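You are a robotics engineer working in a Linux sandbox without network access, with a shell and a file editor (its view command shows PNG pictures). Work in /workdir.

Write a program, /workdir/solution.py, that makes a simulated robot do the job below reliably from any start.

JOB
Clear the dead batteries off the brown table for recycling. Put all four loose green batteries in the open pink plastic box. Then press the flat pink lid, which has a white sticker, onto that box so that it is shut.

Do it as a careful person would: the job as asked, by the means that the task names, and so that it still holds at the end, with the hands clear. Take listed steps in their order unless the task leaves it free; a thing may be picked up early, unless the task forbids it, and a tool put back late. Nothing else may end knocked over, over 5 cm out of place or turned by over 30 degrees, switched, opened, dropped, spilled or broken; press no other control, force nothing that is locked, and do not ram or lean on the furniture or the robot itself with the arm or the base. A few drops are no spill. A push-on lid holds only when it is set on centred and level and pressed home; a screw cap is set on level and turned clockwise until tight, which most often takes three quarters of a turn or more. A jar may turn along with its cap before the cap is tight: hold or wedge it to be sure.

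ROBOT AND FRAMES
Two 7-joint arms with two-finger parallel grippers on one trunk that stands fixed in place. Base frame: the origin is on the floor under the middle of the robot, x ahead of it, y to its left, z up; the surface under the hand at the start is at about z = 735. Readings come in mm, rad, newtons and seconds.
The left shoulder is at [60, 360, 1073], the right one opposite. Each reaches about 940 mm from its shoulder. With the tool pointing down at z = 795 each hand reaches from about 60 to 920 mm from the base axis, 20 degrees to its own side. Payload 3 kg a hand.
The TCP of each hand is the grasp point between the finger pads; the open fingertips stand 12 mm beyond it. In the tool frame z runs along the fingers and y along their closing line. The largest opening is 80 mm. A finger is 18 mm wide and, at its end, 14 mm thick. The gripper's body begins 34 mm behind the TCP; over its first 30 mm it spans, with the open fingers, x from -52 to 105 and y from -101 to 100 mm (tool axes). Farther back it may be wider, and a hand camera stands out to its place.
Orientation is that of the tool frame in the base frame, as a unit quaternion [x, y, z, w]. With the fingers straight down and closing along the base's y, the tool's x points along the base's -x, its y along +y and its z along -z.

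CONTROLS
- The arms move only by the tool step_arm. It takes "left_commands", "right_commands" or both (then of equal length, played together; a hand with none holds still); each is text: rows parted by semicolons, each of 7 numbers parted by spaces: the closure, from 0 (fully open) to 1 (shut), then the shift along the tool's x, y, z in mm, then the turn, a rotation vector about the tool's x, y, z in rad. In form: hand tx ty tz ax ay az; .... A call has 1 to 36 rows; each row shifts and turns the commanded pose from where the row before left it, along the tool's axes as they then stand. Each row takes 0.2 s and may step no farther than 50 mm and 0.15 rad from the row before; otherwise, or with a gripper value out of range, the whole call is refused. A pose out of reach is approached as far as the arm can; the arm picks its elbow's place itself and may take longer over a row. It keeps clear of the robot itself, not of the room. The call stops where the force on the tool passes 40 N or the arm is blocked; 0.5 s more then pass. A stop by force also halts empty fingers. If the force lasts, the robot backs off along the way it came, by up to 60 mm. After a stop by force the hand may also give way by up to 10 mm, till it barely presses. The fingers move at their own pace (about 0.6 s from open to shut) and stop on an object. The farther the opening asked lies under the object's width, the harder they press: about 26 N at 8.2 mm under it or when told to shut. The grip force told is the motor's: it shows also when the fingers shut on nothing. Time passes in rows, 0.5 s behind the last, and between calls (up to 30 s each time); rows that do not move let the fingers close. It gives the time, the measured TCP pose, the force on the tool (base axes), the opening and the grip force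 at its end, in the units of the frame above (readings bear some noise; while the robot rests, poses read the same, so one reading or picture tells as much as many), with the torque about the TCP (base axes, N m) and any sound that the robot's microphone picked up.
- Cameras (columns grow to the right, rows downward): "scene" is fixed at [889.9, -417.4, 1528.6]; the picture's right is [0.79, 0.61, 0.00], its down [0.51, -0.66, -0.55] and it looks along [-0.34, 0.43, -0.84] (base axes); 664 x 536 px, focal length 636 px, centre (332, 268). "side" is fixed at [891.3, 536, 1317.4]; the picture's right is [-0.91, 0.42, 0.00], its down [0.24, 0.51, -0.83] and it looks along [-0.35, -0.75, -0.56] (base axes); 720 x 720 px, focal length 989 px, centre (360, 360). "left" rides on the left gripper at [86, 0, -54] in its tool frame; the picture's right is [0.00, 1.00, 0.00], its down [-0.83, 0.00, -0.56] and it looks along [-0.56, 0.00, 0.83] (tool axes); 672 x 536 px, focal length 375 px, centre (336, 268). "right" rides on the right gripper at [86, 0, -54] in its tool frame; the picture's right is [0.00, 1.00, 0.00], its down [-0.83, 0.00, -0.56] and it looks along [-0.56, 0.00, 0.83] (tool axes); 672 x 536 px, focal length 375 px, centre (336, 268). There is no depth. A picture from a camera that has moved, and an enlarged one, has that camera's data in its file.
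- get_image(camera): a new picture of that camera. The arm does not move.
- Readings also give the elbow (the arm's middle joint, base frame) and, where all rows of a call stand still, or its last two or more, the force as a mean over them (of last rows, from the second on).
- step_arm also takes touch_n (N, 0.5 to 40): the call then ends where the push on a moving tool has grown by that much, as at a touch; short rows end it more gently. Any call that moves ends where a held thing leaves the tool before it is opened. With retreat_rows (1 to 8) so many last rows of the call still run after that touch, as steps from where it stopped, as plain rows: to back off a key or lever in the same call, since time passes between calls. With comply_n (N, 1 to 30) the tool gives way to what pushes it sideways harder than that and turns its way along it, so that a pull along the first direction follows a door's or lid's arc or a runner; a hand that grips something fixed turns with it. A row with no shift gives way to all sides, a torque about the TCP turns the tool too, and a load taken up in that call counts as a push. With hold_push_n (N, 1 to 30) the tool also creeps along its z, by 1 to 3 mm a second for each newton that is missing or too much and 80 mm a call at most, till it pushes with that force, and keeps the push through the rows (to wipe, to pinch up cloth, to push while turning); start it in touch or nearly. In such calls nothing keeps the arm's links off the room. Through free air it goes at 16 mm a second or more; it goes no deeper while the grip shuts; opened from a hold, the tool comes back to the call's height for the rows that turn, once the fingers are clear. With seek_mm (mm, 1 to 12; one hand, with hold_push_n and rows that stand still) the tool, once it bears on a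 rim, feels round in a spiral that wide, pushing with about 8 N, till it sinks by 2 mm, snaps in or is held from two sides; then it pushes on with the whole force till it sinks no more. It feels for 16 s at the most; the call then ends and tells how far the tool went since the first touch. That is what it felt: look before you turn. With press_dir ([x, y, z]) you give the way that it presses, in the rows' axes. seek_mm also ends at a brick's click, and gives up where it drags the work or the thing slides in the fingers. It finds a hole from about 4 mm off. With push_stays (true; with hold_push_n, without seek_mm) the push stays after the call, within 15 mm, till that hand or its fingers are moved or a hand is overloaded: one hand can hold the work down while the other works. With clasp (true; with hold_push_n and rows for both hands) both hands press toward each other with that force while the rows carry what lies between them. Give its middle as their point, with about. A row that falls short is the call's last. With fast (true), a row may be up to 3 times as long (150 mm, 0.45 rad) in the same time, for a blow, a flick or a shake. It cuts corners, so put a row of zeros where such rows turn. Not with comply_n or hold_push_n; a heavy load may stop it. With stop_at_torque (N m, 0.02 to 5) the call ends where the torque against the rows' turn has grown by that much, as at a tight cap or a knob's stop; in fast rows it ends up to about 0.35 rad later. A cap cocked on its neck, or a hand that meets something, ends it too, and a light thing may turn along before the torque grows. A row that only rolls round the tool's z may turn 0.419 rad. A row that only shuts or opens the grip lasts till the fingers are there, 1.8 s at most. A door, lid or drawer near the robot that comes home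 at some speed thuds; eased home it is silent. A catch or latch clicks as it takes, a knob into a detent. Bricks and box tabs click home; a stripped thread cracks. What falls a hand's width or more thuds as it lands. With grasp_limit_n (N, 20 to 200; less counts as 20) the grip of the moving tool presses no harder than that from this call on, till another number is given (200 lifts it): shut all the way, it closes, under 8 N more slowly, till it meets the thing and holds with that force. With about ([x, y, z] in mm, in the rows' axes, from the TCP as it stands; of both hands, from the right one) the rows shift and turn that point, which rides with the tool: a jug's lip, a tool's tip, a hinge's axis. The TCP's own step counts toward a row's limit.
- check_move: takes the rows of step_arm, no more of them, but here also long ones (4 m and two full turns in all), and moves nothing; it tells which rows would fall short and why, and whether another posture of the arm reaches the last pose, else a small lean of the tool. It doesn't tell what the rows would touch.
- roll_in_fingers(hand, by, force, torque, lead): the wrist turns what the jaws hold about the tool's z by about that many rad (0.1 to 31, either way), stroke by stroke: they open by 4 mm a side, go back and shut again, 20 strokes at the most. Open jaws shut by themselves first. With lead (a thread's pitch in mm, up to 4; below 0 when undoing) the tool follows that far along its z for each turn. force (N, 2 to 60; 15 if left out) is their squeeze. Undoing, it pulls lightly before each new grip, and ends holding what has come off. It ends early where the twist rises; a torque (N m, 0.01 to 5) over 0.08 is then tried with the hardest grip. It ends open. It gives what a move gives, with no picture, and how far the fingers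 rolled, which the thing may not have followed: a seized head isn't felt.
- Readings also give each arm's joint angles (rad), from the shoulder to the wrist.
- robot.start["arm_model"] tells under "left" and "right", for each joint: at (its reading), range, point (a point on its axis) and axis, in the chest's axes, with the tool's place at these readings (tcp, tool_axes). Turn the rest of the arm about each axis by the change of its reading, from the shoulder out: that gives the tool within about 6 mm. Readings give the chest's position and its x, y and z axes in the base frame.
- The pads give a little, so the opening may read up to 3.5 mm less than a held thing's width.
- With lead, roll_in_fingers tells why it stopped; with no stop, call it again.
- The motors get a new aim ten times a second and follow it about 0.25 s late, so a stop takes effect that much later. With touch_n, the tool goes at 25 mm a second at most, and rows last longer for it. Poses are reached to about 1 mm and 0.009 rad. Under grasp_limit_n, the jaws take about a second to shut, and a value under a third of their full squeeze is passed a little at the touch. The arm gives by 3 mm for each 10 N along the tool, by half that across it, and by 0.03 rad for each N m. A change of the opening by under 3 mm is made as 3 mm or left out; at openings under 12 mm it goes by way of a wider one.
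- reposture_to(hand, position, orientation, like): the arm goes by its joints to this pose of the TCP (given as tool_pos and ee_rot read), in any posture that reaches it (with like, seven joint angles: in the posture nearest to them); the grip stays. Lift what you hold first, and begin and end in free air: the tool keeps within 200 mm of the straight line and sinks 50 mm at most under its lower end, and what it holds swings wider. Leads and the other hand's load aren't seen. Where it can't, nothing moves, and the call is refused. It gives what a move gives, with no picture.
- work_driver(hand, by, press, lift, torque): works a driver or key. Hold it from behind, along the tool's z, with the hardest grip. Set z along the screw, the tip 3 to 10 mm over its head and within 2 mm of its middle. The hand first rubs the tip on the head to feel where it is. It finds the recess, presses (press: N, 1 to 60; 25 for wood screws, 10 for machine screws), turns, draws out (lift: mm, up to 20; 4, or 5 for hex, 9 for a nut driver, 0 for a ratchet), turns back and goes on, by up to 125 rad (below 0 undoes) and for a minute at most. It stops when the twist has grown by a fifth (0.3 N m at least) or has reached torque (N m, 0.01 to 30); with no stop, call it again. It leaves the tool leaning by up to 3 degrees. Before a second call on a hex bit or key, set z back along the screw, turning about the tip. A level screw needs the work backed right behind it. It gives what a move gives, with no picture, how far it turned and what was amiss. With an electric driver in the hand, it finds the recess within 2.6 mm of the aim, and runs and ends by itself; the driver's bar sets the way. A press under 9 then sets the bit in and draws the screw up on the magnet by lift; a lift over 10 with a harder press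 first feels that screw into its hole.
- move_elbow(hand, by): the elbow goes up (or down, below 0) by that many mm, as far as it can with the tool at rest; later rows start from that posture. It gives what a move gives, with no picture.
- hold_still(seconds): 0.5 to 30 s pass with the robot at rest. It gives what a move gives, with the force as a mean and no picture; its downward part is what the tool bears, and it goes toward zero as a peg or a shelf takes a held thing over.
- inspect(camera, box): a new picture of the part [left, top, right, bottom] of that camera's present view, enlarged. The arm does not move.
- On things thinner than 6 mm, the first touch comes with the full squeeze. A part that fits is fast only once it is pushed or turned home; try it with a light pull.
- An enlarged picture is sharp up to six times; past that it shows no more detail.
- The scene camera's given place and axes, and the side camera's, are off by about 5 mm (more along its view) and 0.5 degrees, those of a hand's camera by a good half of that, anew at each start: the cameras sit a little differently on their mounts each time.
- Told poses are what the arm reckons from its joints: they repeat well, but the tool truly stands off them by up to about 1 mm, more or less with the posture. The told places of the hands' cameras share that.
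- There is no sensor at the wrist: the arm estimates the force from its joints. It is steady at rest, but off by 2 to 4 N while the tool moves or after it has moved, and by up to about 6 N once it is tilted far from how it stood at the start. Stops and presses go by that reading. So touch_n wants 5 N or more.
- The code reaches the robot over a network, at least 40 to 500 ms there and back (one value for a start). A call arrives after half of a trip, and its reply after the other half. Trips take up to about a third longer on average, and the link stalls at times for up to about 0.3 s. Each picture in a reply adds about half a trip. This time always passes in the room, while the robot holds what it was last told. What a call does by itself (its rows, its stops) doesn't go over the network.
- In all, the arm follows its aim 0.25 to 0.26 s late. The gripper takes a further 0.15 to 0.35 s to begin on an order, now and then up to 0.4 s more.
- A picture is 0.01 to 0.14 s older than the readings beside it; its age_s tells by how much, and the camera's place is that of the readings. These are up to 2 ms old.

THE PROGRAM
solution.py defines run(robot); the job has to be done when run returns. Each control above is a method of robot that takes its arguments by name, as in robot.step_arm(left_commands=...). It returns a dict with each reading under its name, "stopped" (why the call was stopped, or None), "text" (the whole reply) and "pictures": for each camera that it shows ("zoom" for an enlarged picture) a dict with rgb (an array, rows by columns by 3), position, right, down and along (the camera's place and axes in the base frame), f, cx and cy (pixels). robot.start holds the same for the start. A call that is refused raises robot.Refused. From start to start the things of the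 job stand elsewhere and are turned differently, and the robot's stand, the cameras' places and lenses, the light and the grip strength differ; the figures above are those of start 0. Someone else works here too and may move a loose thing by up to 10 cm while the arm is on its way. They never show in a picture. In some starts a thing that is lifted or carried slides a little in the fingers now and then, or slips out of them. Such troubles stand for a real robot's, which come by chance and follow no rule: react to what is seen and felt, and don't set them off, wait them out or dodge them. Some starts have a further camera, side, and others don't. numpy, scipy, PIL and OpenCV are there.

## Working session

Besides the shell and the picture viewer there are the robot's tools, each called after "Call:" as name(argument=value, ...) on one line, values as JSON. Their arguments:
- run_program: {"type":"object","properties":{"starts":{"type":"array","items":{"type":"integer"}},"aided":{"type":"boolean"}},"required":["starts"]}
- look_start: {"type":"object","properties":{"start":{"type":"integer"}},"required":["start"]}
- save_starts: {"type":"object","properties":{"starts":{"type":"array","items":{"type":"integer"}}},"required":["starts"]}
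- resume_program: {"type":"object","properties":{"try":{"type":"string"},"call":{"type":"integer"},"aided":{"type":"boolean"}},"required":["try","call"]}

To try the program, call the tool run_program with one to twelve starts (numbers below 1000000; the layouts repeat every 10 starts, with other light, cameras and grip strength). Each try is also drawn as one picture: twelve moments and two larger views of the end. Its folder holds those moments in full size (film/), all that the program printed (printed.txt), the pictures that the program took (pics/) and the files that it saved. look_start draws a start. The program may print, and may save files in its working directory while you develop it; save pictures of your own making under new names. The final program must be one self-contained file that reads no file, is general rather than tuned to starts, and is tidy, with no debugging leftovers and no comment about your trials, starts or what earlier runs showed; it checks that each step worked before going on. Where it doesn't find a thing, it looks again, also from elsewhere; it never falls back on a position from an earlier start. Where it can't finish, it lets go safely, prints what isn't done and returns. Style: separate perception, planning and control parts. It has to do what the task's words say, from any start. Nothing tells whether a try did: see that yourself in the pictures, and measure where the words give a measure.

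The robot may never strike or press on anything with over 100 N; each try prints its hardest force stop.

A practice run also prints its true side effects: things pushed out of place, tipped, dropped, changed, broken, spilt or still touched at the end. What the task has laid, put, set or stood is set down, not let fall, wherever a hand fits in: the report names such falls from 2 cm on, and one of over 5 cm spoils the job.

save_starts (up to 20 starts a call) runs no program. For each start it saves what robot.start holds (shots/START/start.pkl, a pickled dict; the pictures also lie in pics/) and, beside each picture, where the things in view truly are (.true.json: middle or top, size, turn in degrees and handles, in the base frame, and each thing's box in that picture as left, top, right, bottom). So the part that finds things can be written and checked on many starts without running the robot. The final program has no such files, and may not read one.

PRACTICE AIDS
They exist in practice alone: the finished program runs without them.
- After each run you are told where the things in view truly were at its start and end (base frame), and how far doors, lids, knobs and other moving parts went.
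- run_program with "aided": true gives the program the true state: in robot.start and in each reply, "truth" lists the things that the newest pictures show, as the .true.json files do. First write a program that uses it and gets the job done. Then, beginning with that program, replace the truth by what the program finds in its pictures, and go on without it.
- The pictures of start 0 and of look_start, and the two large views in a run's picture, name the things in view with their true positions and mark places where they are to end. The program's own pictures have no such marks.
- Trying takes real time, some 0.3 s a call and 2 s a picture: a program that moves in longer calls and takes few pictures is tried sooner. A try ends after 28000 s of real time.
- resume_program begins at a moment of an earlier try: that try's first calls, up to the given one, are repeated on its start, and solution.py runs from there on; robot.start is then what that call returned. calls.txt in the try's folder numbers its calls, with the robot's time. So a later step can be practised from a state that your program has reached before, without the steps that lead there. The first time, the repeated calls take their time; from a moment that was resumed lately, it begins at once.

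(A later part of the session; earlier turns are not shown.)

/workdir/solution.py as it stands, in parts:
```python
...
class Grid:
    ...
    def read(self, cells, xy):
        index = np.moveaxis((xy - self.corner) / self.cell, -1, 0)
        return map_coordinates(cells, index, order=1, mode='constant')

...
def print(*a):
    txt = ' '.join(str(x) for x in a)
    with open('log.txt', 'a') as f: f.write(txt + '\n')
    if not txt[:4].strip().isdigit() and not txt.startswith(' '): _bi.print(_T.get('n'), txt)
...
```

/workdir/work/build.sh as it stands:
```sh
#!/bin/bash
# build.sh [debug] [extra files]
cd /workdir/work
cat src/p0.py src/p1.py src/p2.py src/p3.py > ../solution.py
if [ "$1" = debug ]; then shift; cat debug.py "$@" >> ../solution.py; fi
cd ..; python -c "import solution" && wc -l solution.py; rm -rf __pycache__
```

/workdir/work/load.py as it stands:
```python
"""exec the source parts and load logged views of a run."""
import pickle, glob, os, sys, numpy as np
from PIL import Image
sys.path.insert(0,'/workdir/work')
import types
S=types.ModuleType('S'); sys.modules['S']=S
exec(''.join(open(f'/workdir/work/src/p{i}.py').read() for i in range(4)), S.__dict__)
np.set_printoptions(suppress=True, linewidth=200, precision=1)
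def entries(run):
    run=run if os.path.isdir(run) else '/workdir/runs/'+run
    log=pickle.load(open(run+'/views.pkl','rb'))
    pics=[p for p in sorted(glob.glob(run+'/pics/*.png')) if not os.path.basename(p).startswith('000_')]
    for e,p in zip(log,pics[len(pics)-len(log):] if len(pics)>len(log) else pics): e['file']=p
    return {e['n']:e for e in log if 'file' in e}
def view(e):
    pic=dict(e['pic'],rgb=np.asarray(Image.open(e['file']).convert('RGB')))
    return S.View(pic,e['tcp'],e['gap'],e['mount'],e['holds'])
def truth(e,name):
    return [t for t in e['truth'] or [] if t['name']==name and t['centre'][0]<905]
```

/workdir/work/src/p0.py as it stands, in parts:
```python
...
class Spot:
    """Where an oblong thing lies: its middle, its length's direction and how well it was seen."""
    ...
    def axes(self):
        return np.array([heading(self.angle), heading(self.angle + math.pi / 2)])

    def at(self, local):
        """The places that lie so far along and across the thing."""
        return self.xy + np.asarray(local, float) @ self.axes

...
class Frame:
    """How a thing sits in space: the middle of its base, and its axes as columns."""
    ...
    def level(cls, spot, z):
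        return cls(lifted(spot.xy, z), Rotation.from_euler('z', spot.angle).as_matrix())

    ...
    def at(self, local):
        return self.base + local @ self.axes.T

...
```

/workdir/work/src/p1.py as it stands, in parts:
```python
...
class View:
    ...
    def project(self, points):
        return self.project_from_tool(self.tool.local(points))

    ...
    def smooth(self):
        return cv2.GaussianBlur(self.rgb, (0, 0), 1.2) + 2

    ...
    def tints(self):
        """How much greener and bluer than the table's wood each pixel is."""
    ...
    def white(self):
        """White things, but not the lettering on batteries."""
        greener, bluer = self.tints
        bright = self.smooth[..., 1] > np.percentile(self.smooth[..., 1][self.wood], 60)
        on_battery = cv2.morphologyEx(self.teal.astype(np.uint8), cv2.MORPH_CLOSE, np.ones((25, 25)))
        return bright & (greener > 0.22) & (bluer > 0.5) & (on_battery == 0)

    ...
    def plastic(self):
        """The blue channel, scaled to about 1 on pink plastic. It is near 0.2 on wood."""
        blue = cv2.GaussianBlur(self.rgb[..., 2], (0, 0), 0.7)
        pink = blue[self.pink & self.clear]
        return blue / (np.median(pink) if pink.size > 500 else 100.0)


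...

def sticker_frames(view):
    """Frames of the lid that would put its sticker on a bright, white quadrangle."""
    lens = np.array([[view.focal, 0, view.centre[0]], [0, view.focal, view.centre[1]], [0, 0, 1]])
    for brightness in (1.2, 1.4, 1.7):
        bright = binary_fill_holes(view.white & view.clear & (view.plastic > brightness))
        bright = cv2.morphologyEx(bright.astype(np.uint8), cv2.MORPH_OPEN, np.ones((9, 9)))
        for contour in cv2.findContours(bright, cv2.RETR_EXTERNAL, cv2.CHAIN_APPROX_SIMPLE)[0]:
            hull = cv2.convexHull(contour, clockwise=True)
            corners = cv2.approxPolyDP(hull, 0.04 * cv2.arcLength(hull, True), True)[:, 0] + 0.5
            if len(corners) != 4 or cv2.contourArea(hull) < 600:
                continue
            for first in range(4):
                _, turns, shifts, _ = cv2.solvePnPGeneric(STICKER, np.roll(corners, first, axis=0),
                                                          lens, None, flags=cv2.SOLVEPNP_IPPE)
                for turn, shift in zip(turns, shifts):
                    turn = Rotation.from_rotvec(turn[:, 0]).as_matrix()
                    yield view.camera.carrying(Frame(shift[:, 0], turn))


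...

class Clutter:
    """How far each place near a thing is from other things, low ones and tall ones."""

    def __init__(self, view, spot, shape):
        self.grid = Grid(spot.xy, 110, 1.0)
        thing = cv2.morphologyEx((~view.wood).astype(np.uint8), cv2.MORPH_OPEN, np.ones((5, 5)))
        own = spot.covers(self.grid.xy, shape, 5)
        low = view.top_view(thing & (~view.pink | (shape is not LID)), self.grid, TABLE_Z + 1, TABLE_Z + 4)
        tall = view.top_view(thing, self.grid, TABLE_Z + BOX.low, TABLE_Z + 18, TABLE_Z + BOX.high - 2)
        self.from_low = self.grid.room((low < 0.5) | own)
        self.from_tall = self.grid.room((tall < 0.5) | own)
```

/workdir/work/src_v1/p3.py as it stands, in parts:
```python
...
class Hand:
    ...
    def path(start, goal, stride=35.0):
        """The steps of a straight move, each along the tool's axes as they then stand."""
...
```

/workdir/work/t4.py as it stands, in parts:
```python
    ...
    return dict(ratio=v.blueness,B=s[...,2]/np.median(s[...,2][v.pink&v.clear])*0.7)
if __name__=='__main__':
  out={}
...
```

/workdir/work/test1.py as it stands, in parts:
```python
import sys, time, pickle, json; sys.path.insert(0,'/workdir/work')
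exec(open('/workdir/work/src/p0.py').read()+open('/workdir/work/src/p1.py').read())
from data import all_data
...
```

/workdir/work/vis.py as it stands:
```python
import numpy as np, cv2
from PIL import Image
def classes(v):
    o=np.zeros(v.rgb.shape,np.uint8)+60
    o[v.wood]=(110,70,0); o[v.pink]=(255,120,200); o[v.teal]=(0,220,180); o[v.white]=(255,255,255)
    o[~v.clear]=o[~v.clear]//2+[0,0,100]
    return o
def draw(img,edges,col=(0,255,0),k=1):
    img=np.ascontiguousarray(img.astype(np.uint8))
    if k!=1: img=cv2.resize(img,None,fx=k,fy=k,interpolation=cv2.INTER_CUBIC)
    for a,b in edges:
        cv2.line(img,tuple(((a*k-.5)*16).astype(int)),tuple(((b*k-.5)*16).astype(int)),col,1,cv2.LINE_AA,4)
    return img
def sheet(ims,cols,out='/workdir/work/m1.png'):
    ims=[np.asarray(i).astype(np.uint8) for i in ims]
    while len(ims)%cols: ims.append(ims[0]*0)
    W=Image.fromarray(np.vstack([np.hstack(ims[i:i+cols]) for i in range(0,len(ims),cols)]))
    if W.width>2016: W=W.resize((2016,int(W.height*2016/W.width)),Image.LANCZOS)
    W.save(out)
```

```bash
cd /workdir && sed -n 300,600p work/src/p3.py
```

```text
    def measure_box(self, hand, pose_for):
        """Measure the box from the pose that pose_for gives for it, following it if it has moved."""
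        for _ in range(3):
            hand.travel(pose_for(self.box))
            view = hand.look()
            box = find_box(view, Grid(self.box.xy, 190, 2.0), self.lid)
            if box is None:
                raise Setback('the box is not where it was')
            before = self.box
            self.box = replace(box, angle=before.angle + wrap(box.angle - before.angle))
            if box.close_to(before, 12, 0.15):
                break
        return view

    def count_inside(self, hand):
        view = self.measure_box(hand, lambda box: viewpoint(hand.name, box.turned(), OVERLOOK_Z,
                                                            hand.aim.yaw))
        self.inside = batteries_in_box(view, self.box)

    # ---- moving things about the table -----------------------------------------------

    def free_cells(self):
        free = self.bare.copy()
        for spot, shape in [(self.box, BOX), (self.lid, LID), *((each, BATTERY) for each in self.loose)]:
            if spot:
                free &= ~spot.covers(self.table.xy, shape, 3)
        return free

    def set_down(self, hand, hands, near):
        """Lay the load on a bare place that those hands reach. Returns where the fingers were."""
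        radius = 80.0 if hand.load is LID else 45.0
        pitch = hand.aim.lean @ heading(hand.aim.yaw) if hand.load is LID else 0.0
        for _ in range(3):
            xy = free_place(self.table, self.free_cells(), radius, hands, near)
            spot = Spot(hand.aim.xy if xy is None else xy, 0.0)
            pose = pitched(hand.name, spot, CARRY_Z, pitch)
            hand.travel(pose)
            self.bare &= np.linalg.norm(self.table.xy - spot.xy, axis=-1) > radius - 15
            if hand.touch_table(pose, slack=8.0) <= 8.0:
                break
        hand.ease_off(1.0)
        hand.let_go(min(hand.gap + 10, FULL_OPENING))
        return spot

    def poise(self, grip, shift):
        """Bring the fingers over the start of a slide. Returns the hand that reaches it best."""
        start = grip.spot.xy
        leans = {name: max(lean_at_table(name, start), lean_at_table(name, start + shift))
                 for name in SIDES}
        hand = self.use(min(SIDES, key=lambda name: (leans[name], stretch(name, start))))
        pose = Pose(start, OVERLOOK_Z - 20, facing(hand.name, start, grip.spot.angle))
        hand.travel(hand.reaching(pose, leans[hand.name], MOST_LEAN), grip.opening)
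        self.up_to_date = False
        return hand

    def slide(self, spot, shape, shift, z=TABLE_Z):
        fingers = Spot(leading_point(spot, shape, shift), spot.angle).turned()
        self.poise(Grip(fingers, 0.0), shift).drag(shift, z)
        if shape is BOX:
            self.box_shift += shift

    def bring_near(self, spot, shape, hands=SIDES):
        """Slide the box or the lid to where one of those hands reaches it and has room round it."""
        free = self.free_cells() | spot.covers(self.table.xy, shape, 10)
        if shape is LID:
            free &= ~self.box.covers(self.table.xy, BOX, 3)
        shift = plan_drag(spot, shape, hands, self.table, free)
        if shift is None:
            raise Setback('something lies far out of reach')
        self.slide(spot, shape, shift)

    def put_box_back(self):
        """If the shut box stands far from its place because it had to be fetched, slide it back."""
        away = np.linalg.norm(self.box_shift)
        if away > BOX_LEEWAY + 10:
            self.slide(self.box, BOX, self.box_shift * (BOX_LEEWAY / away - 1), RIM_Z + LID.high)

    # ---- batteries -------------------------------------------------------------------

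    def work_on_batteries(self):
        """Bring one battery into the box, or nearer to that."""
        if lean_in_box(nearer_hand(self.box.xy), self.box) > EASY_LEAN:
            return self.bring_near(self.box, BOX)
        choice = choose_battery(self.loose, self.box, self.active)
        if choice is None:
            self.loose = []
            return
        battery, name, direct = choice
        self.loose.remove(battery)
        hand = self.use(name)
        grip = self.pick_battery(hand, battery)
        if grip is None:
            return
        across = grip.width == BATTERY.width
        if direct and across and not grip.slide:
            return self.put_in_box(hand)
        spot = self.set_down(hand, SIDES, (grip.spot.xy + self.box.xy) / 2)
        self.loose.append(spot if across else spot.turned())

    def pick_battery(self, hand, battery):
        """Look closely and take the battery. Returns the grip, or None if it is no longer there."""
        for _ in range(3):
            hand.travel(hand.over(battery, LOOK_Z), opening=32.0)
            view = hand.look()
            seen = loose_batteries(view, Grid(battery.xy, 90, 1.0), self.box)
            before, battery = battery, min(seen, key=battery.distance, default=None)
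            if battery is None or battery.distance(before) > 35:
                return None
            if battery.close_to(before, 12, 0.35):
                break
        grip = grip_battery(battery, Clutter(view, battery, BATTERY))
        hand.take(grip, hand.over(grip.spot, LOOK_Z), BATTERY)
        self.bare |= battery.covers(self.table.xy, BATTERY, 20)
        return grip

    def put_in_box(self, hand):
        """Set the battery on the box's floor or, where that is taken, on the others."""
        lower, release = plan_slot(self.inside)
        for _ in range(2):
            self.measure_box(hand, lambda box: hand.over_slot(box, lower, CARRY_Z))
            slot = hand.over_slot(self.box, lower, CARRY_Z)
            hand.move(slot)
            height = hand.touch_table(slot, slack=8.0, z=TABLE_Z + BOX_FLOOR)
            if height < BATTERY.high + 5:
                break
        else:
            raise Setback('the battery does not go down into the box')
        hand.ease_off(2.0)
        if height <= 8.0 and abs(release - lower) > 2:
            hand.follow((hand.over_slot(self.box, release, hand.aim.z), 4.0), touch_n=2 * TOUCH_N)
        hand.let_go(RELEASE_OPENING)
        before = len(self.inside)
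        self.count_inside(hand)
        if len(self.inside) <= before:
            raise Setback('the battery does not show in the box')

    # ---- lid -------------------------------------------------------------------------

    def work_on_lid(self):
        """Shut the box, or bring the lid or the box to where that can be done."""
        choice = choose_closer(self.box, self.lid)
        if choice is None:
            return self.bring_near(self.box, BOX)
        name, pitch, direct = choice
        if not direct:
            return self.bring_near(self.lid, LID, [name])
        hand = self.use(name)
        hand.opening = FULL_OPENING
        self.measure_box(hand, lambda box: viewpoint(name, box, CARRY_Z, hand.aim.yaw, pitch))
        grip = self.measure_lid(hand, pitch)
        choice = choose_closer(self.box, self.lid)
        if grip.room < 1:
            self.bring_near(self.lid, LID, [name])
        elif choice and choice[0] == name and choice[2]:
            self.seat_lid(hand, self.pick_lid(hand, grip, choice[1], TABLE_Z))

    def measure_lid(self, hand, pitch):
        """Measure the lid from close above, following it if it has moved. Returns a grip for it."""
        for _ in range(3):
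            hand.travel(viewpoint(hand.name, self.lid, LOOK_Z, hand.aim.yaw, pitch), FULL_OPENING)
            view = hand.look()
            lid = find_lid(view, Grid(self.lid.xy, 190, 2.0))
            if lid is None:
                raise Setback('the lid is not where it was')
            before, self.lid = self.lid, lid
            if lid.close_to(before, 12, 0.15):
                break
        return grip_lid(lid, tab_side(view, lid), Clutter(view, lid, LID))

    def pick_lid(self, hand, grip, pitch, z):
        """Take the lid from that height. Returns how it sits in the hand."""
        pose = pitched(hand.name, grip.spot, z + FINGERTIP - 3, pitch, hand.aim.yaw)
        pose = hand.reaching(pose, lean_needed(hand.name, pose), MOST_LEAN)
        self.lid_lifted = True
        pose = hand.take(grip, pose, LID, z)
        guess = pose.frame.relative(Frame.level(Spot(self.lid.xy, pose.yaw), z))
        self.bare |= self.lid.covers(self.table.xy, LID, 12)
        self.lid = None
        return find_hold(hand.look(), guess) or guess

    def seat(self, hand, hold, offset=0.0):
        box = replace(self.box, xy=self.box.at((offset, 0)))
        pose = seating_pose(hand.name, box, hold, hand.aim.yaw)
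        if pose is None:
            raise Setback(f'the box is out of reach of the {hand.name} hand')
        return pose

    def line_up(self, hand, hold):
        """Hold the lid over the box and measure both, following the box if it has shifted."""
        for _ in range(3):
            hand.travel(self.seat(hand, hold).raised(CARRY_Z + 3))
            view = hand.look()
            hold = find_hold(view, hold) or hold
            box = box_under_lid(view, self.box, hold)
            if box.quality < 0.3:
                break
            if box.close_to(self.box, 1.5, 0.025):
                return hold
            self.box = box
        raise Setback('the box is not where it was')

    def seat_lid(self, hand, hold):
        """Set the lid on the rim and press it home, trying a little to each side if it won't go."""
        for offset in (0.0, 1.5, -1.5):
            hold = self.line_up(hand, hold)
            seat = self.seat(hand, hold, offset)
            hand.move(seat.raised(seat.z + 7), within=1.2)
            self.link.sounds.clear()
            if abs(hand.touch_down(seat, slack=4.0)) <= 4.0 and hand.press():
                self.shut = True
                hand.let_go(FULL_OPENING)
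                return self.check_shut(hand)
        raise Setback('the lid does not snap on')

    def look_by_box(self, hand, *places):
        """Look for the lid from over each spot, at its height, till it shows. Returns its frame."""
        for spot, z in places:
            hand.travel(viewpoint(hand.name, spot, z, hand.aim.yaw), FULL_OPENING)
            lid = find_lid_by_box(hand.look(), self.box)
            if lid:
                return lid
        return None

    def check_shut(self, hand):
        lid = self.look_by_box(hand, (self.box, OVERLOOK_Z), (self.box, SEARCH_Z))
        if lid and lid.base[2] < RIM_Z - 12:
            self.shut = False
            raise Setback('the lid has not stayed on the box')

    def recover_lid(self):
        """Deal with a lid that has fallen on or against the box. Returns whether there is one.

        A lid that lies level on the rim is taken and set on anew; any other is slid off.
        """
        name, pitch, _ = choose_closer(self.box, self.box) or (nearer_hand(self.box.xy), 0.0, False)
        hand = self.use(name)
        lid = self.look_by_box(hand, (self.box, SEARCH_Z), (self.box.turned(), SEARCH_Z + 40))
        if lid is None or lid.lies_level_at(TABLE_Z):
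            return False
        self.lid = lid.spot
        if lid.lies_level_at(RIM_Z):
            self.lid = (self.look_by_box(hand, (self.lid, OVERLOOK_Z)) or lid).spot
            self.seat_lid(hand, self.pick_lid(hand, lid_grip(self.lid, 1), pitch, RIM_Z))
        elif rake := plan_rake(lid, self.box):
            self.poise(*rake).rake(rake[1])
        else:
            self.bring_near(self.lid, LID)
        return True

    # ---- the whole job ---------------------------------------------------------------

    def next_step(self):
        if not self.up_to_date:
            self.take_stock()
        elif self.loose:
            self.work_on_batteries()
        elif len(self.inside) < self.wanted:
            raise Setback('a battery is not where it was')
        else:
            self.work_on_lid()

    def clear_hands(self):
        """Lay down what is still held, and leave the table."""
        for hand in self.hands_lowest_first():
            with contextlib.suppress(Setback):
                if hand.load:
                    self.set_down(hand, [hand.name], hand.pose.xy)
            with contextlib.suppress(Setback):
                hand.park()

    def report(self):
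        undone = []
        if len(self.inside) < BATTERY_COUNT:
            undone.append(f'only {len(self.inside)} of {BATTERY_COUNT} batteries were seen in the box')
        if not self.shut:
            undone.append('the box is not shut')
        print('Not done: ' + ', and '.join(undone) + '.' if undone else 'Done.')

    def run(self):
        for _ in range(MOST_STEPS):
            try:
                self.next_step()
            except Setback as setback:
                print(f'Looking again, because {setback}.')
                self.up_to_date = False
            if self.shut:
                with contextlib.suppress(Setback):
                    self.put_box_back()
                break
        self.clear_hands()
        self.report()


def run(robot):
    Job(robot).run()
```

```bash
cd /workdir && work/build.sh && awk 'length>105{print FILENAME": "FNR": "length}' solution.py; python - <<'E'
import ast,re,collections
src=open('/workdir/solution.py').read()
t=ast.parse(src)
names=collections.Counter()
for n in ast.walk(t):
    if isinstance(n,ast.Name): names[n.id]+=1
    elif isinstance(n,ast.Attribute): names[n.attr]+=1
defs=[]
for n in ast.walk(t):
    if isinstance(n,(ast.FunctionDef,ast.ClassDef)):
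        if names[n.name]==0: print('unused def',n.name)
for n in t.body:
    if isinstance(n,ast.Assign):
        for x in ast.walk(n):
            if isinstance(x,ast.Name) and isinstance(x.ctx,ast.Store) and names[x.id]<2: print('unused const',x.id)
    if isinstance(n,(ast.Import,ast.ImportFrom)):
        for a in n.names:
            nm=a.asname or a.name
            if names[nm]==0: print('unused import',nm)
# unused locals / args
for f in ast.walk(t):
    if isinstance(f,ast.FunctionDef):
        loads={x.id for x in ast.walk(f) if isinstance(x,ast.Name) and isinstance(x.ctx,ast.Load)}
        stores={x.id for x in ast.walk(f) if isinstance(x,ast.Name) and isinstance(x.ctx,ast.Store)}
        args={a.arg for a in f.args.args}
        for s in (stores|args)-loads-{'_','self','cls'}: print('unused local',f.name,s)
print(re.findall(r'.*(?:truth|debug|trial|open\().*',src))
E
cat work/t16.py; ls runs | tail -15; cat work/show.sh
```

```text
1482 solution.py
solution.py: 548: 107
unused def __init__
unused def __init__
unused def __init__
unused def __init__
unused def __init__
unused def __init__
unused local find_batteries count
['        def misses(trial):', '            on_edge, outward = edge_points(edges_of(trial), 1)', '        params = least_squares(lambda trial: np.r_[misses(trial)[strong], (trial - start) / spread],', '                                    lambda trial: view.project_from_tool(pads, trial),']
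from load import *
import vis,sys
run=sys.argv[1]; E=entries(run)
vis.sheet([view(E[int(n)]).rgb for n in sys.argv[2:]],3)
022_start47
022_start48
022_start49
022_start50
022_start51
026_start100
026_start122
026_start123
026_start128
026_start134
026_start141
026_start145
026_start146
026_start147
026_start149
#!/bin/bash
# show.sh run : compact log
grep -v "miss\|choose_closer\|seating_pose\|LOOK\|loose_batteries $" /workdir/runs/$1/log.txt | sed -e 's/lean \[[^]]*\]//' -e "s/{'touch_n': \([0-9.]*\)}/T\1/" -e 's/stopped in row//' -e 's/array//g' -e 's/  */ /g' | cut -c1-${2:-170}
```

```bash
cd /workdir && tail -25 runs/026_start146/log.txt | cut -c1-220; ls runs/026_start146; ls runs/026_start146/pics | tail -8
```

```text
 79 137.8s left  n1  [727.7 149.8 747.2] yaw -89.8 lean [0. 0.] gap 80.0/0N F [0.7 0.7 1.2]   
 80 139.3s left  n1  [727.7 149.8 747.2] yaw -89.8 lean [0. 0.] gap 72.9/18N F [0.1 0.9 0.4]   
 81 140.8s left  n4  [727.3 150.2 792. ] yaw -89.8 lean [0. 0.] gap 72.9/18N F [ 0.  -1.1  0.4]   
 82 LOOK left
       find_hold base [-0.8  2.  12.7] room [729.3 149.4 779.3] ypr [-89.9   0.3  -0.7] (729.3,149.4,-89.9d q0.00) err[-0.6 0.3 0.1d][([727.0, 150.0, 781.0], 1)]
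       seating_pose (array([617.4, -90. , 779.7]), 0.2, array([0.3, 0.8]))
 83 144.8s left  n14 [616.  -90.2 794.4] yaw 0.5 lean [0.3 0.8] gap 72.9/19N F [-0.9  1.5 -2.2]   
 84 LOOK left
       find_hold base [-1.   2.  12.8] room [617.1 -88.  781.7] ypr [ 0.3 -0.1  0. ] (617.1,-88.0,0.3d q0.00) err[-0.1 0.0 0.3d][([617.0, -90.0, 784.0], 0)]
       box_under_lid (618.0,-87.7,0.1d q0.75) err[0.0 0.3 0.1d]
       seating_pose (array([617.1, -90.1, 779.7]), 0.2, array([0.4, 0.8]))
 85 146.2s left  n2  [617.4 -89.6 787. ] yaw 0.3 lean [0.5 0.8] gap 72.9/19N F [0.  0.3 1.5]   
 86 149.1s left  n14 [617.3 -90.4 780.1] yaw 0.3 lean [0.3 0.8] gap 72.9/19N F [-2.2 -1.   3.1] {'touch_n': 6.0} stopped in row 11 (left hand): TOUCH 
 87 152.1s left  n15 [618.1 -90.4 778.5] yaw 0.3 lean [0.7 0.8] gap 72.9/19N F [-2.4  0.1  2.2] {'touch_n': 18.0} stopped in row 11 (left hand): TOUCH ['heard: snap']
 88 153.0s left  n1  [617.4 -90.1 778.7] yaw 0.3 lean [0.5 0.8] gap 72.9/18N F [-1.5 -1.1  1.3]   
 89 154.1s left  n1  [617.1 -90.3 777.6] yaw 0.3 lean [0.5 0.8] gap 80.0/0N F [-0.9  0.1  0.5]   
 90 155.3s left  n3  [617.  -89.9 801.9] yaw 0.3 lean [0.5 0.8] gap 80.0/0N F [-0.2  0.8  0. ]   
 91 156.6s left  n3  [618.4 -87.6 842.2] yaw 0.3 lean [-0.2  0.1] gap 80.0/0N F [-1.9  0.7 -3.1]   
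 92 LOOK left
       find_lid_by_box None TRUE [([617.0, -90.0, 768.0], 0.0, 0), ([617.0, -88.0, 751.0], 0.0, 0)]
 93 158.5s left  n4  [618.  -88.  912.7] yaw -0.3 lean [0. 0.] gap 80.0/0N F [-1.4 -0.3  0.4]   
 94 LOOK left
       find_lid_by_box None TRUE [([617.0, -90.0, 768.0], 0.0, 0), ([617.0, -88.0, 751.0], 0.0, 0)]
 95 162.9s left  n17 [ 401.1  400.1 1001.4] yaw -0.3 lean [-0.  -0.1] gap 80.0/0N F [0.9 1.3 0.8]   
Done.
calls.txt
film
film.png
log.txt
pics
printed.txt
solution.py
views.pkl
104_left.json
104_left.png
106_left.json
106_left.png
115_left.json
115_left.png
118_left.json
118_left.png
```

```bash
cd /workdir/work && python t16.py 026_start146 84 92 94 2>&1 | tail -3; cat load.py
```

```text
"""exec the source parts and load logged views of a run."""
import pickle, glob, os, sys, numpy as np
from PIL import Image
sys.path.insert(0,'/workdir/work')
import types
S=types.ModuleType('S'); sys.modules['S']=S
exec(''.join(open(f'/workdir/work/src/p{i}.py').read() for i in range(4)), S.__dict__)
np.set_printoptions(suppress=True, linewidth=200, precision=1)
def entries(run):
    run=run if os.path.isdir(run) else '/workdir/runs/'+run
    log=pickle.load(open(run+'/views.pkl','rb'))
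    pics=[p for p in sorted(glob.glob(run+'/pics/*.png')) if not os.path.basename(p).startswith('000_')]
    for e,p in zip(log,pics[len(pics)-len(log):] if len(pics)>len(log) else pics): e['file']=p
    return {e['n']:e for e in log if 'file' in e}
def view(e):
    pic=dict(e['pic'],rgb=np.asarray(Image.open(e['file']).convert('RGB')))
    return S.View(pic,e['tcp'],e['gap'],e['mount'],e['holds'])
def truth(e,name):
    return [t for t in e['truth'] or [] if t['name']==name and t['centre'][0]<905]
```

View /workdir/work/m1.png

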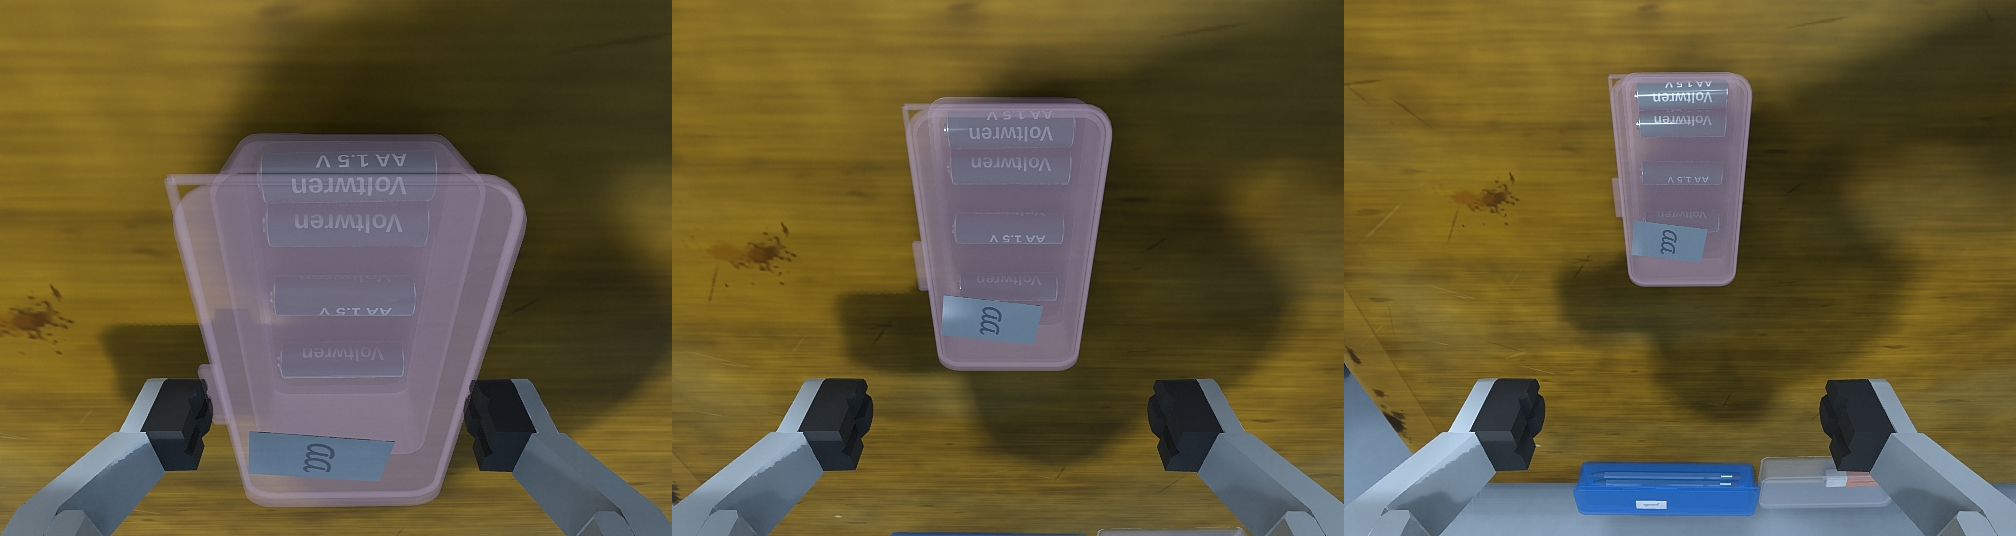

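```bash
cd /workdir/work && cat > t30.py <<'E'
from load import *
import vis,sys,cv2
E=entries('026_start146')
ims=[]
for n in (92,94):
    v=view(E[n])
    lid=S.Frame.level(S.Spot(np.array([617.,-90.]),0.0),S.RIM_Z)
    for ang in (0,np.pi):
        lid=S.Frame.level(S.Spot(np.array([617.,-90.]),ang),S.RIM_Z)
        px=v.project(lid.at(S.STICKER)).astype(np.int32)
        m=np.zeros(v.rgb.shape[:2],np.uint8); cv2.fillConvexPoly(m,px,1); m=m>0
        print(n,ang,'white',v.white[m].mean(),'plastic',np.percentile(v.plastic[m],[10,50,90]).round(2).tolist(),'g',np.median(v.smooth[...,1][m]),np.percentile(v.smooth[...,1][v.wood],60),[float(np.median(t[m]).round(2)) for t in v.tints])
    print(len(list(S.sticker_frames(v))))
    ims+= [np.dstack([v.white*255.]*3), np.dstack([(v.plastic>1.2)*255.]*3), np.dstack([np.clip(v.tints[0]*255,0,255)]*3)]
vis.sheet(ims,3)
E
python t30.py
```

```text
92 0 white 0.014127277528386585 plastic [0.92, 0.97, 1.03] g 102.31618 94.59781 [0.10999999940395355, 0.7699999809265137]
92 3.141592653589793 white 0.8492881688757977 plastic [1.03, 1.19, 1.31] g 123.4543 94.59781 [0.49000000953674316, 1.1399999856948853]
8
94 0 white 0.195636185339544 plastic [0.92, 0.96, 1.08] g 104.665215 96.16267 [0.10999999940395355, 0.7699999809265137]
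94 3.141592653589793 white 0.8569771936606108 plastic [1.04, 1.19, 1.21] g 127.75359 96.16267 [0.49000000953674316, 1.149999976158142]
40
```

View /workdir/work/m1.png

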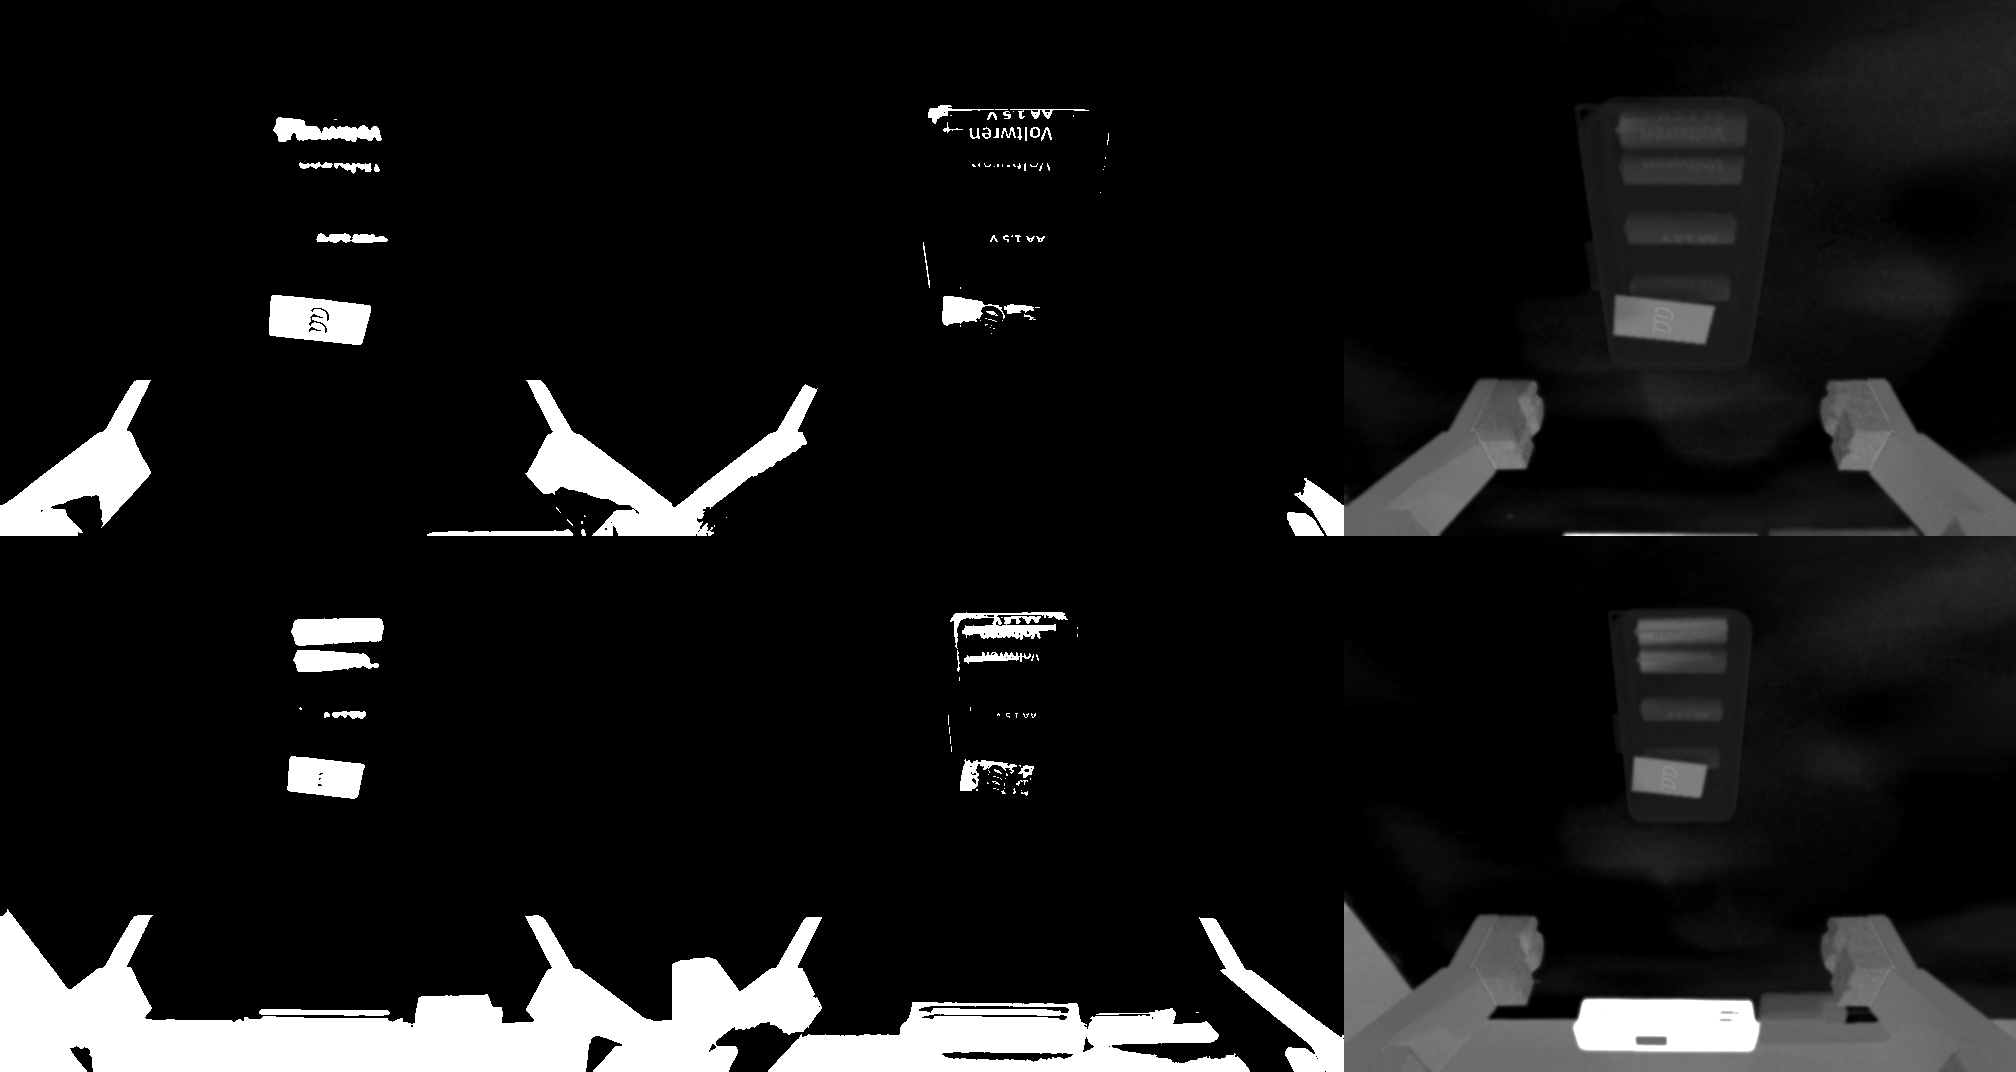

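```bash
cd /workdir/work && grep -l find_lid_by_box *.py; cat > t31.py <<'E'
from load import *
import sys,re,glob,time
from multiprocessing import Pool
src=open('/workdir/work/src/p1.py').read()
def variant(levels):
    d=dict(S.__dict__)
    i=src.index('def sticker_frames'); j=src.index('class Clutter')
    exec(src[i:j].replace('(1.2, 1.4, 1.7)',levels),d)
    return d['find_lid_by_box']
V=[variant('(1.2, 1.4, 1.7)'),variant('(1.0, 1.2, 1.4, 1.7)'),variant('(0.9, 1.2, 1.5)')]
def job(run):
    out=[]
    try: E=entries(run)
    except Exception as ex: return out
    log=open(run+'/log.txt').read().splitlines()
    for k,l in enumerate(log):
        if 'find_lid_by_box' in l:
            m=re.match(r'\s*(\d+) LOOK',log[k-1])
            if not m or int(m[1]) not in E: continue
            e=E[int(m[1])]
            tb=[t for t in e['truth'] or [] if 'box' in t['name'] and 'lid' not in t['name'] and t['centre'][0]<905 and abs(t['centre'][2]-751)<3 and 'pink' in str(t).lower()]
            mm=re.search(r'TRUE (.*)',l)
            try: tr=eval(mm[1])
            except Exception: continue
            bx=[t for t in tr if abs(t[0][2]-751)<1.5]
            v=view(e)
            if not bx: continue
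            box=S.Spot(np.array(bx[0][0][:2]),np.radians(bx[0][2] if False else bx[0][1]))
            res=[]
            for f in V:
                t=time.time(); r=f(v,box)
                res.append(None if r is None else (r.base.round(0).tolist(),round(float(np.degrees(np.arccos(min(r.axes[2,2],1)))),0),round(time.time()-t,1)))
            out.append((os.path.basename(run),int(m[1]),res,[t for t in tr if t is not bx[0]]))
    return out
if __name__=='__main__':
    runs=sorted(r for r in glob.glob('/workdir/runs/0[12]*') if os.path.exists(r+'/views.pkl'))
    with Pool(4) as p:
        R=[x for o in p.map(job,runs) for x in o]
    print(len(R),[sum(r[2][k] is None for r in R) for k in range(3)])
    for r in R:
        a=r[2]
        if any((x is None)!=(a[0] is None) or (x and np.linalg.norm(np.subtract(x[0],a[0][0]))>2.5) for x in a) or a[0] is None: print(r)
E
nproc; timeout 560 python t31.py
```

```text
debug.py
summ.py
t15.py
2multiprocessing.pool.RemoteTraceback: 
"""
Traceback (most recent call last):
  File "/workdir/work/t31.py", line 15, in job
    log=open(run+'/log.txt').read().splitlines()
        ~~~~^^^^^^^^^^^^^^^^
FileNotFoundError: [Errno 2] No such file or directory: '/workdir/runs/011_start24/log.txt'
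"""

The above exception was the direct cause of the following exception:

Traceback (most recent call last):
  File "/workdir/work/t31.py", line 38, in <module>
    R=[x for o in p.map(job,runs) for x in o]
                  ~~~~~^^^^^^^^^^
FileNotFoundError: [Errno 2] No such file or directory: '/workdir/runs/011_start24/log.txt'
```

```bash
cd /workdir/work && sed -i "s#os.path.exists(r+'/views.pkl'))#os.path.exists(r+'/views.pkl') and os.path.exists(r+'/log.txt'))#; s/Pool(4)/Pool(2)/" t31.py && grep -n "find_lid_by_box" debug.py | head; timeout 560 python t31.py 2>&1 | cut -c1-330
```

```text
46:_wrap('find_lid_by_box', lambda r, v, box: '%s TRUE %s' % (r and (r.base, Rotation.from_matrix(r.axes).as_euler('ZYX', degrees=True)), [(t['centre'], t['yaw'], t['tilt']) for t in _ts('box lid') + _ts('plastic box')]))
184 [95, 93, 94]
('014_start30', 97, [None, None, None], [([706.0, 17.0, 737.0], -127.0, 1)])
('014_start30', 99, [None, None, None], [([706.0, 17.0, 737.0], -127.0, 1)])
('014_start30', 117, [None, None, None], [([701.0, 21.0, 737.0], -127.0, 1)])
('014_start30', 119, [None, None, None], [([701.0, 21.0, 737.0], -127.0, 1)])
('016_start35', 99, [([660.0, 28.0, 767.0], 1.0, 0.1), ([658.0, 31.0, 768.0], 2.0, 0.3), ([658.0, 31.0, 768.0], 2.0, 0.3)], [([658.0, 28.0, 769.0], -54.0, 0)])
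('017_start35', 181, [None, None, None], [([607.0, 118.0, 753.0], -56.0, 16)])
('017_start35', 189, [None, None, None], [([601.0, 135.0, 737.0], -56.0, 1)])
('017_start35', 260, [([608.0, -78.0, 733.0], 1.0, 0.1), ([608.0, -78.0, 733.0], 1.0, 0.1), None], [([607.0, -76.0, 737.0], -46.0, 1)])
('018_start34', 31, [None, None, None], [([750.0, 33.0, 737.0], 0.0, 1)])
('018_start34', 56, [None, None, None], [([566.0, -43.0, 754.0], -15.0, 16)])
('018_start34', 58, [None, None, None], [([566.0, -43.0, 754.0], -15.0, 16)])
('018_start34', 64, [None, None, None], [([577.0, -10.0, 754.0], -15.0, 15)])
('018_start34', 66, [None, None, None], [([577.0, -10.0, 754.0], -15.0, 15)])
('018_start34', 72, [None, None, None], [([586.0, 24.0, 754.0], -15.0, 14)])
('018_start34', 74, [None, None, None], [([586.0, 24.0, 754.0], -15.0, 14)])
('018_start34', 80, [None, None, None], [([602.0, 54.0, 754.0], -15.0, 14)])
('018_start34', 82, [None, None, None], [([602.0, 54.0, 754.0], -15.0, 14)])
('018_start34', 90, [None, None, None], [([643.0, 63.0, 737.0], -13.0, 1)])
('018_start34', 110, [None, None, None], [([647.0, 80.0, 737.0], -13.0, 1)])
('018_start34', 133, [None, None, None], [([624.0, -84.0, 753.0], -49.0, 26)])
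('018_start34', 139, [None, None, None], [([619.0, -88.0, 737.0], -49.0, 1)])
('018_start34', 156, [None, None, None], [([602.0, -117.0, 737.0], -49.0, 1)])
('018_start34', 179, [None, None, None], [([607.0, 3.0, 762.0], -66.0, 22)])
('018_start34', 185, [None, None, None], [([579.0, -25.0, 753.0], -69.0, 26)])
('018_start34', 191, [None, None, None], [([569.0, -31.0, 737.0], -69.0, 1)])
('018_start34', 209, [None, None, None], [([563.0, -49.0, 737.0], -69.0, 1)])
('018_start34', 227, [None, None, None], [([567.0, -68.0, 737.0], -70.0, 1)])
('018_start34', 244, [None, None, None], [([568.0, -87.0, 737.0], -70.0, 1)])
('018_start34', 267, [None, None, None], [([732.0, -29.0, 761.0], 14.0, 20)])
('018_start34', 273, [None, None, None], [([745.0, 4.0, 761.0], 14.0, 20)])
('018_start34', 279, [None, None, None], [([757.0, 35.0, 755.0], 13.0, 15)])
('018_start34', 287, [None, None, None], [([764.0, 71.0, 753.0], 13.0, 13)])
('018_start34', 295, [None, None, None], [([781.0, 102.0, 753.0], 13.0, 13)])
('018_start34', 340, [None, None, None], [([781.0, 102.0, 753.0], 13.0, 13)])
('018_start34', 342, [None, None, None], [([781.0, 102.0, 753.0], 13.0, 13)])
('018_start34', 363, [None, None, None], [([781.0, 102.0, 753.0], 13.0, 13)])
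('018_start34', 365, [None, None, None], [([781.0, 102.0, 753.0], 13.0, 13)])
('018_start34', 385, [None, None, None], [([781.0, 102.0, 753.0], 13.0, 13)])
('018_start34', 407, [None, None, None], [([781.0, 102.0, 753.0], 13.0, 13)])
('018_start34', 409, [None, None, None], [([781.0, 102.0, 753.0], 13.0, 13)])
('018_start34', 429, [None, None, None], [([781.0, 102.0, 753.0], 13.0, 13)])
('018_start34', 431, [None, None, None], [([781.0, 102.0, 753.0], 13.0, 13)])
('018_start34', 452, [None, None, None], [([781.0, 102.0, 753.0], 13.0, 13)])
('018_start34', 454, [None, None, None], [([781.0, 102.0, 753.0], 13.0, 13)])
('018_start34', 475, [None, None, None], [([781.0, 102.0, 753.0], 13.0, 13)])
('018_start34', 477, [None, None, None], [([781.0, 102.0, 753.0], 13.0, 13)])
('018_start34', 498, [None, None, None], [([781.0, 102.0, 753.0], 13.0, 13)])
('018_start34', 500, [None, None, None], [([781.0, 102.0, 753.0], 13.0, 13)])
('018_start34', 520, [None, None, None], [([781.0, 102.0, 753.0], 13.0, 13)])
('018_start34', 522, [None, None, None], [([781.0, 102.0, 753.0], 13.0, 13)])
('018_start34', 543, [None, None, None], [([781.0, 102.0, 753.0], 13.0, 13)])
('018_start34', 545, [None, None, None], [([781.0, 102.0, 753.0], 13.0, 13)])
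('018_start34', 566, [None, None, None], [([781.0, 102.0, 753.0], 13.0, 13)])
('018_start34', 568, [None, None, None], [([781.0, 102.0, 753.0], 13.0, 13)])
('018_start34', 589, [None, None, None], [([781.0, 102.0, 753.0], 13.0, 13)])
('018_start34', 591, [None, None, None], [([781.0, 102.0, 753.0], 13.0, 13)])
('018_start34', 612, [None, None, None], [([781.0, 102.0, 753.0], 13.0, 13)])
('018_start34', 614, [None, None, None], [([781.0, 102.0, 753.0], 13.0, 13)])
('018_start34', 635, [None, None, None], [([781.0, 102.0, 753.0], 13.0, 13)])
('018_start34', 637, [None, None, None], [([781.0, 102.0, 753.0], 13.0, 13)])
('018_start34', 658, [None, None, None], [([781.0, 102.0, 753.0], 13.0, 13)])
('018_start34', 660, [None, None, None], [([781.0, 102.0, 753.0], 13.0, 13)])
('018_start34', 680, [None, None, None], [([781.0, 102.0, 753.0], 13.0, 13)])
('018_start34', 682, [None, None, None], [([781.0, 102.0, 753.0], 13.0, 13)])
('018_start34', 702, [None, None, None], [([781.0, 102.0, 753.0], 13.0, 13)])
('018_start34', 704, [None, None, None], [([781.0, 102.0, 753.0], 13.0, 13)])
('018_start34', 724, [None, None, None], [([781.0, 102.0, 753.0], 13.0, 13)])
('018_start34', 726, [None, None, None], [([781.0, 102.0, 753.0], 13.0, 13)])
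('018_start34', 747, [None, None, None], [([781.0, 102.0, 753.0], 13.0, 13)])
('018_start34', 749, [None, None, None], [([781.0, 102.0, 753.0], 13.0, 13)])
('018_start34', 769, [None, None, None], [([781.0, 102.0, 753.0], 13.0, 13)])
('018_start34', 771, [None, None, None], [([781.0, 102.0, 753.0], 13.0, 13)])
('018_start34', 792, [None, None, None], [([781.0, 102.0, 753.0], 13.0, 13)])
('018_start34', 794, [None, None, None], [([781.0, 102.0, 753.0], 13.0, 13)])
('018_start34', 815, [None, None, None], [([781.0, 102.0, 753.0], 13.0, 13)])
('018_start34', 817, [None, None, None], [([781.0, 102.0, 753.0], 13.0, 13)])
('018_start34', 838, [None, None, None], [([781.0, 102.0, 753.0], 13.0, 13)])
('018_start34', 840, [None, None, None], [([781.0, 102.0, 753.0], 13.0, 13)])
('018_start34', 861, [None, None, None], [([781.0, 102.0, 753.0], 13.0, 13)])
('018_start34', 863, [None, None, None], [([781.0, 102.0, 753.0], 13.0, 13)])
('018_start34', 883, [None, None, None], [([781.0, 102.0, 753.0], 13.0, 13)])
('018_start34', 885, [None, None, None], [([781.0, 102.0, 753.0], 13.0, 13)])
('018_start34', 906, [None, None, None], [([781.0, 102.0, 753.0], 13.0, 13)])
('018_start34', 908, [None, None, None], [([781.0, 102.0, 753.0], 13.0, 13)])
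('018_start34', 929, [None, None, None], [([781.0, 102.0, 753.0], 13.0, 13)])
('018_start34', 931, [None, None, None], [([781.0, 102.0, 753.0], 13.0, 13)])
('019_start34', 25, [None, None, None], [([566.0, -43.0, 754.0], -15.0, 16)])
('019_start34', 34, [None, None, None], [([544.0, -34.0, 737.0], -21.0, 1)])
('019_start34', 119, [None, None, None], [([540.0, -51.0, 737.0], -34.0, 1)])
('022_start45', 84, [None, None, None], [([715.0, 199.0, 737.0], -90.0, 1)])
('022_start45', 86, [None, None, None], [([715.0, 199.0, 737.0], -90.0, 1)])
('022_start51', 101, [None, None, None], [([661.0, 87.0, 737.0], -101.0, 1)])
('022_start51', 103, [None, None, None], [([661.0, 87.0, 737.0], -101.0, 1)])
('022_start51', 123, [None, None, None], [([701.0, -1.0, 737.0], -122.0, 1)])
('022_start51', 125, [None, None, None], [([701.0, -1.0, 737.0], -122.0, 1)])
('026_start146', 92, [None, ([618.0, -88.0, 765.0], 0.0, 0.1), ([618.0, -88.0, 765.0], 0.0, 0.1)], [([617.0, -90.0, 768.0], 0.0, 0)])
('026_start146', 94, [None, ([616.0, -88.0, 765.0], 1.0, 0.1), ([616.0, -88.0, 765.0], 1.0, 0.0)], [([617.0, -90.0, 768.0], 0.0, 0)])
```

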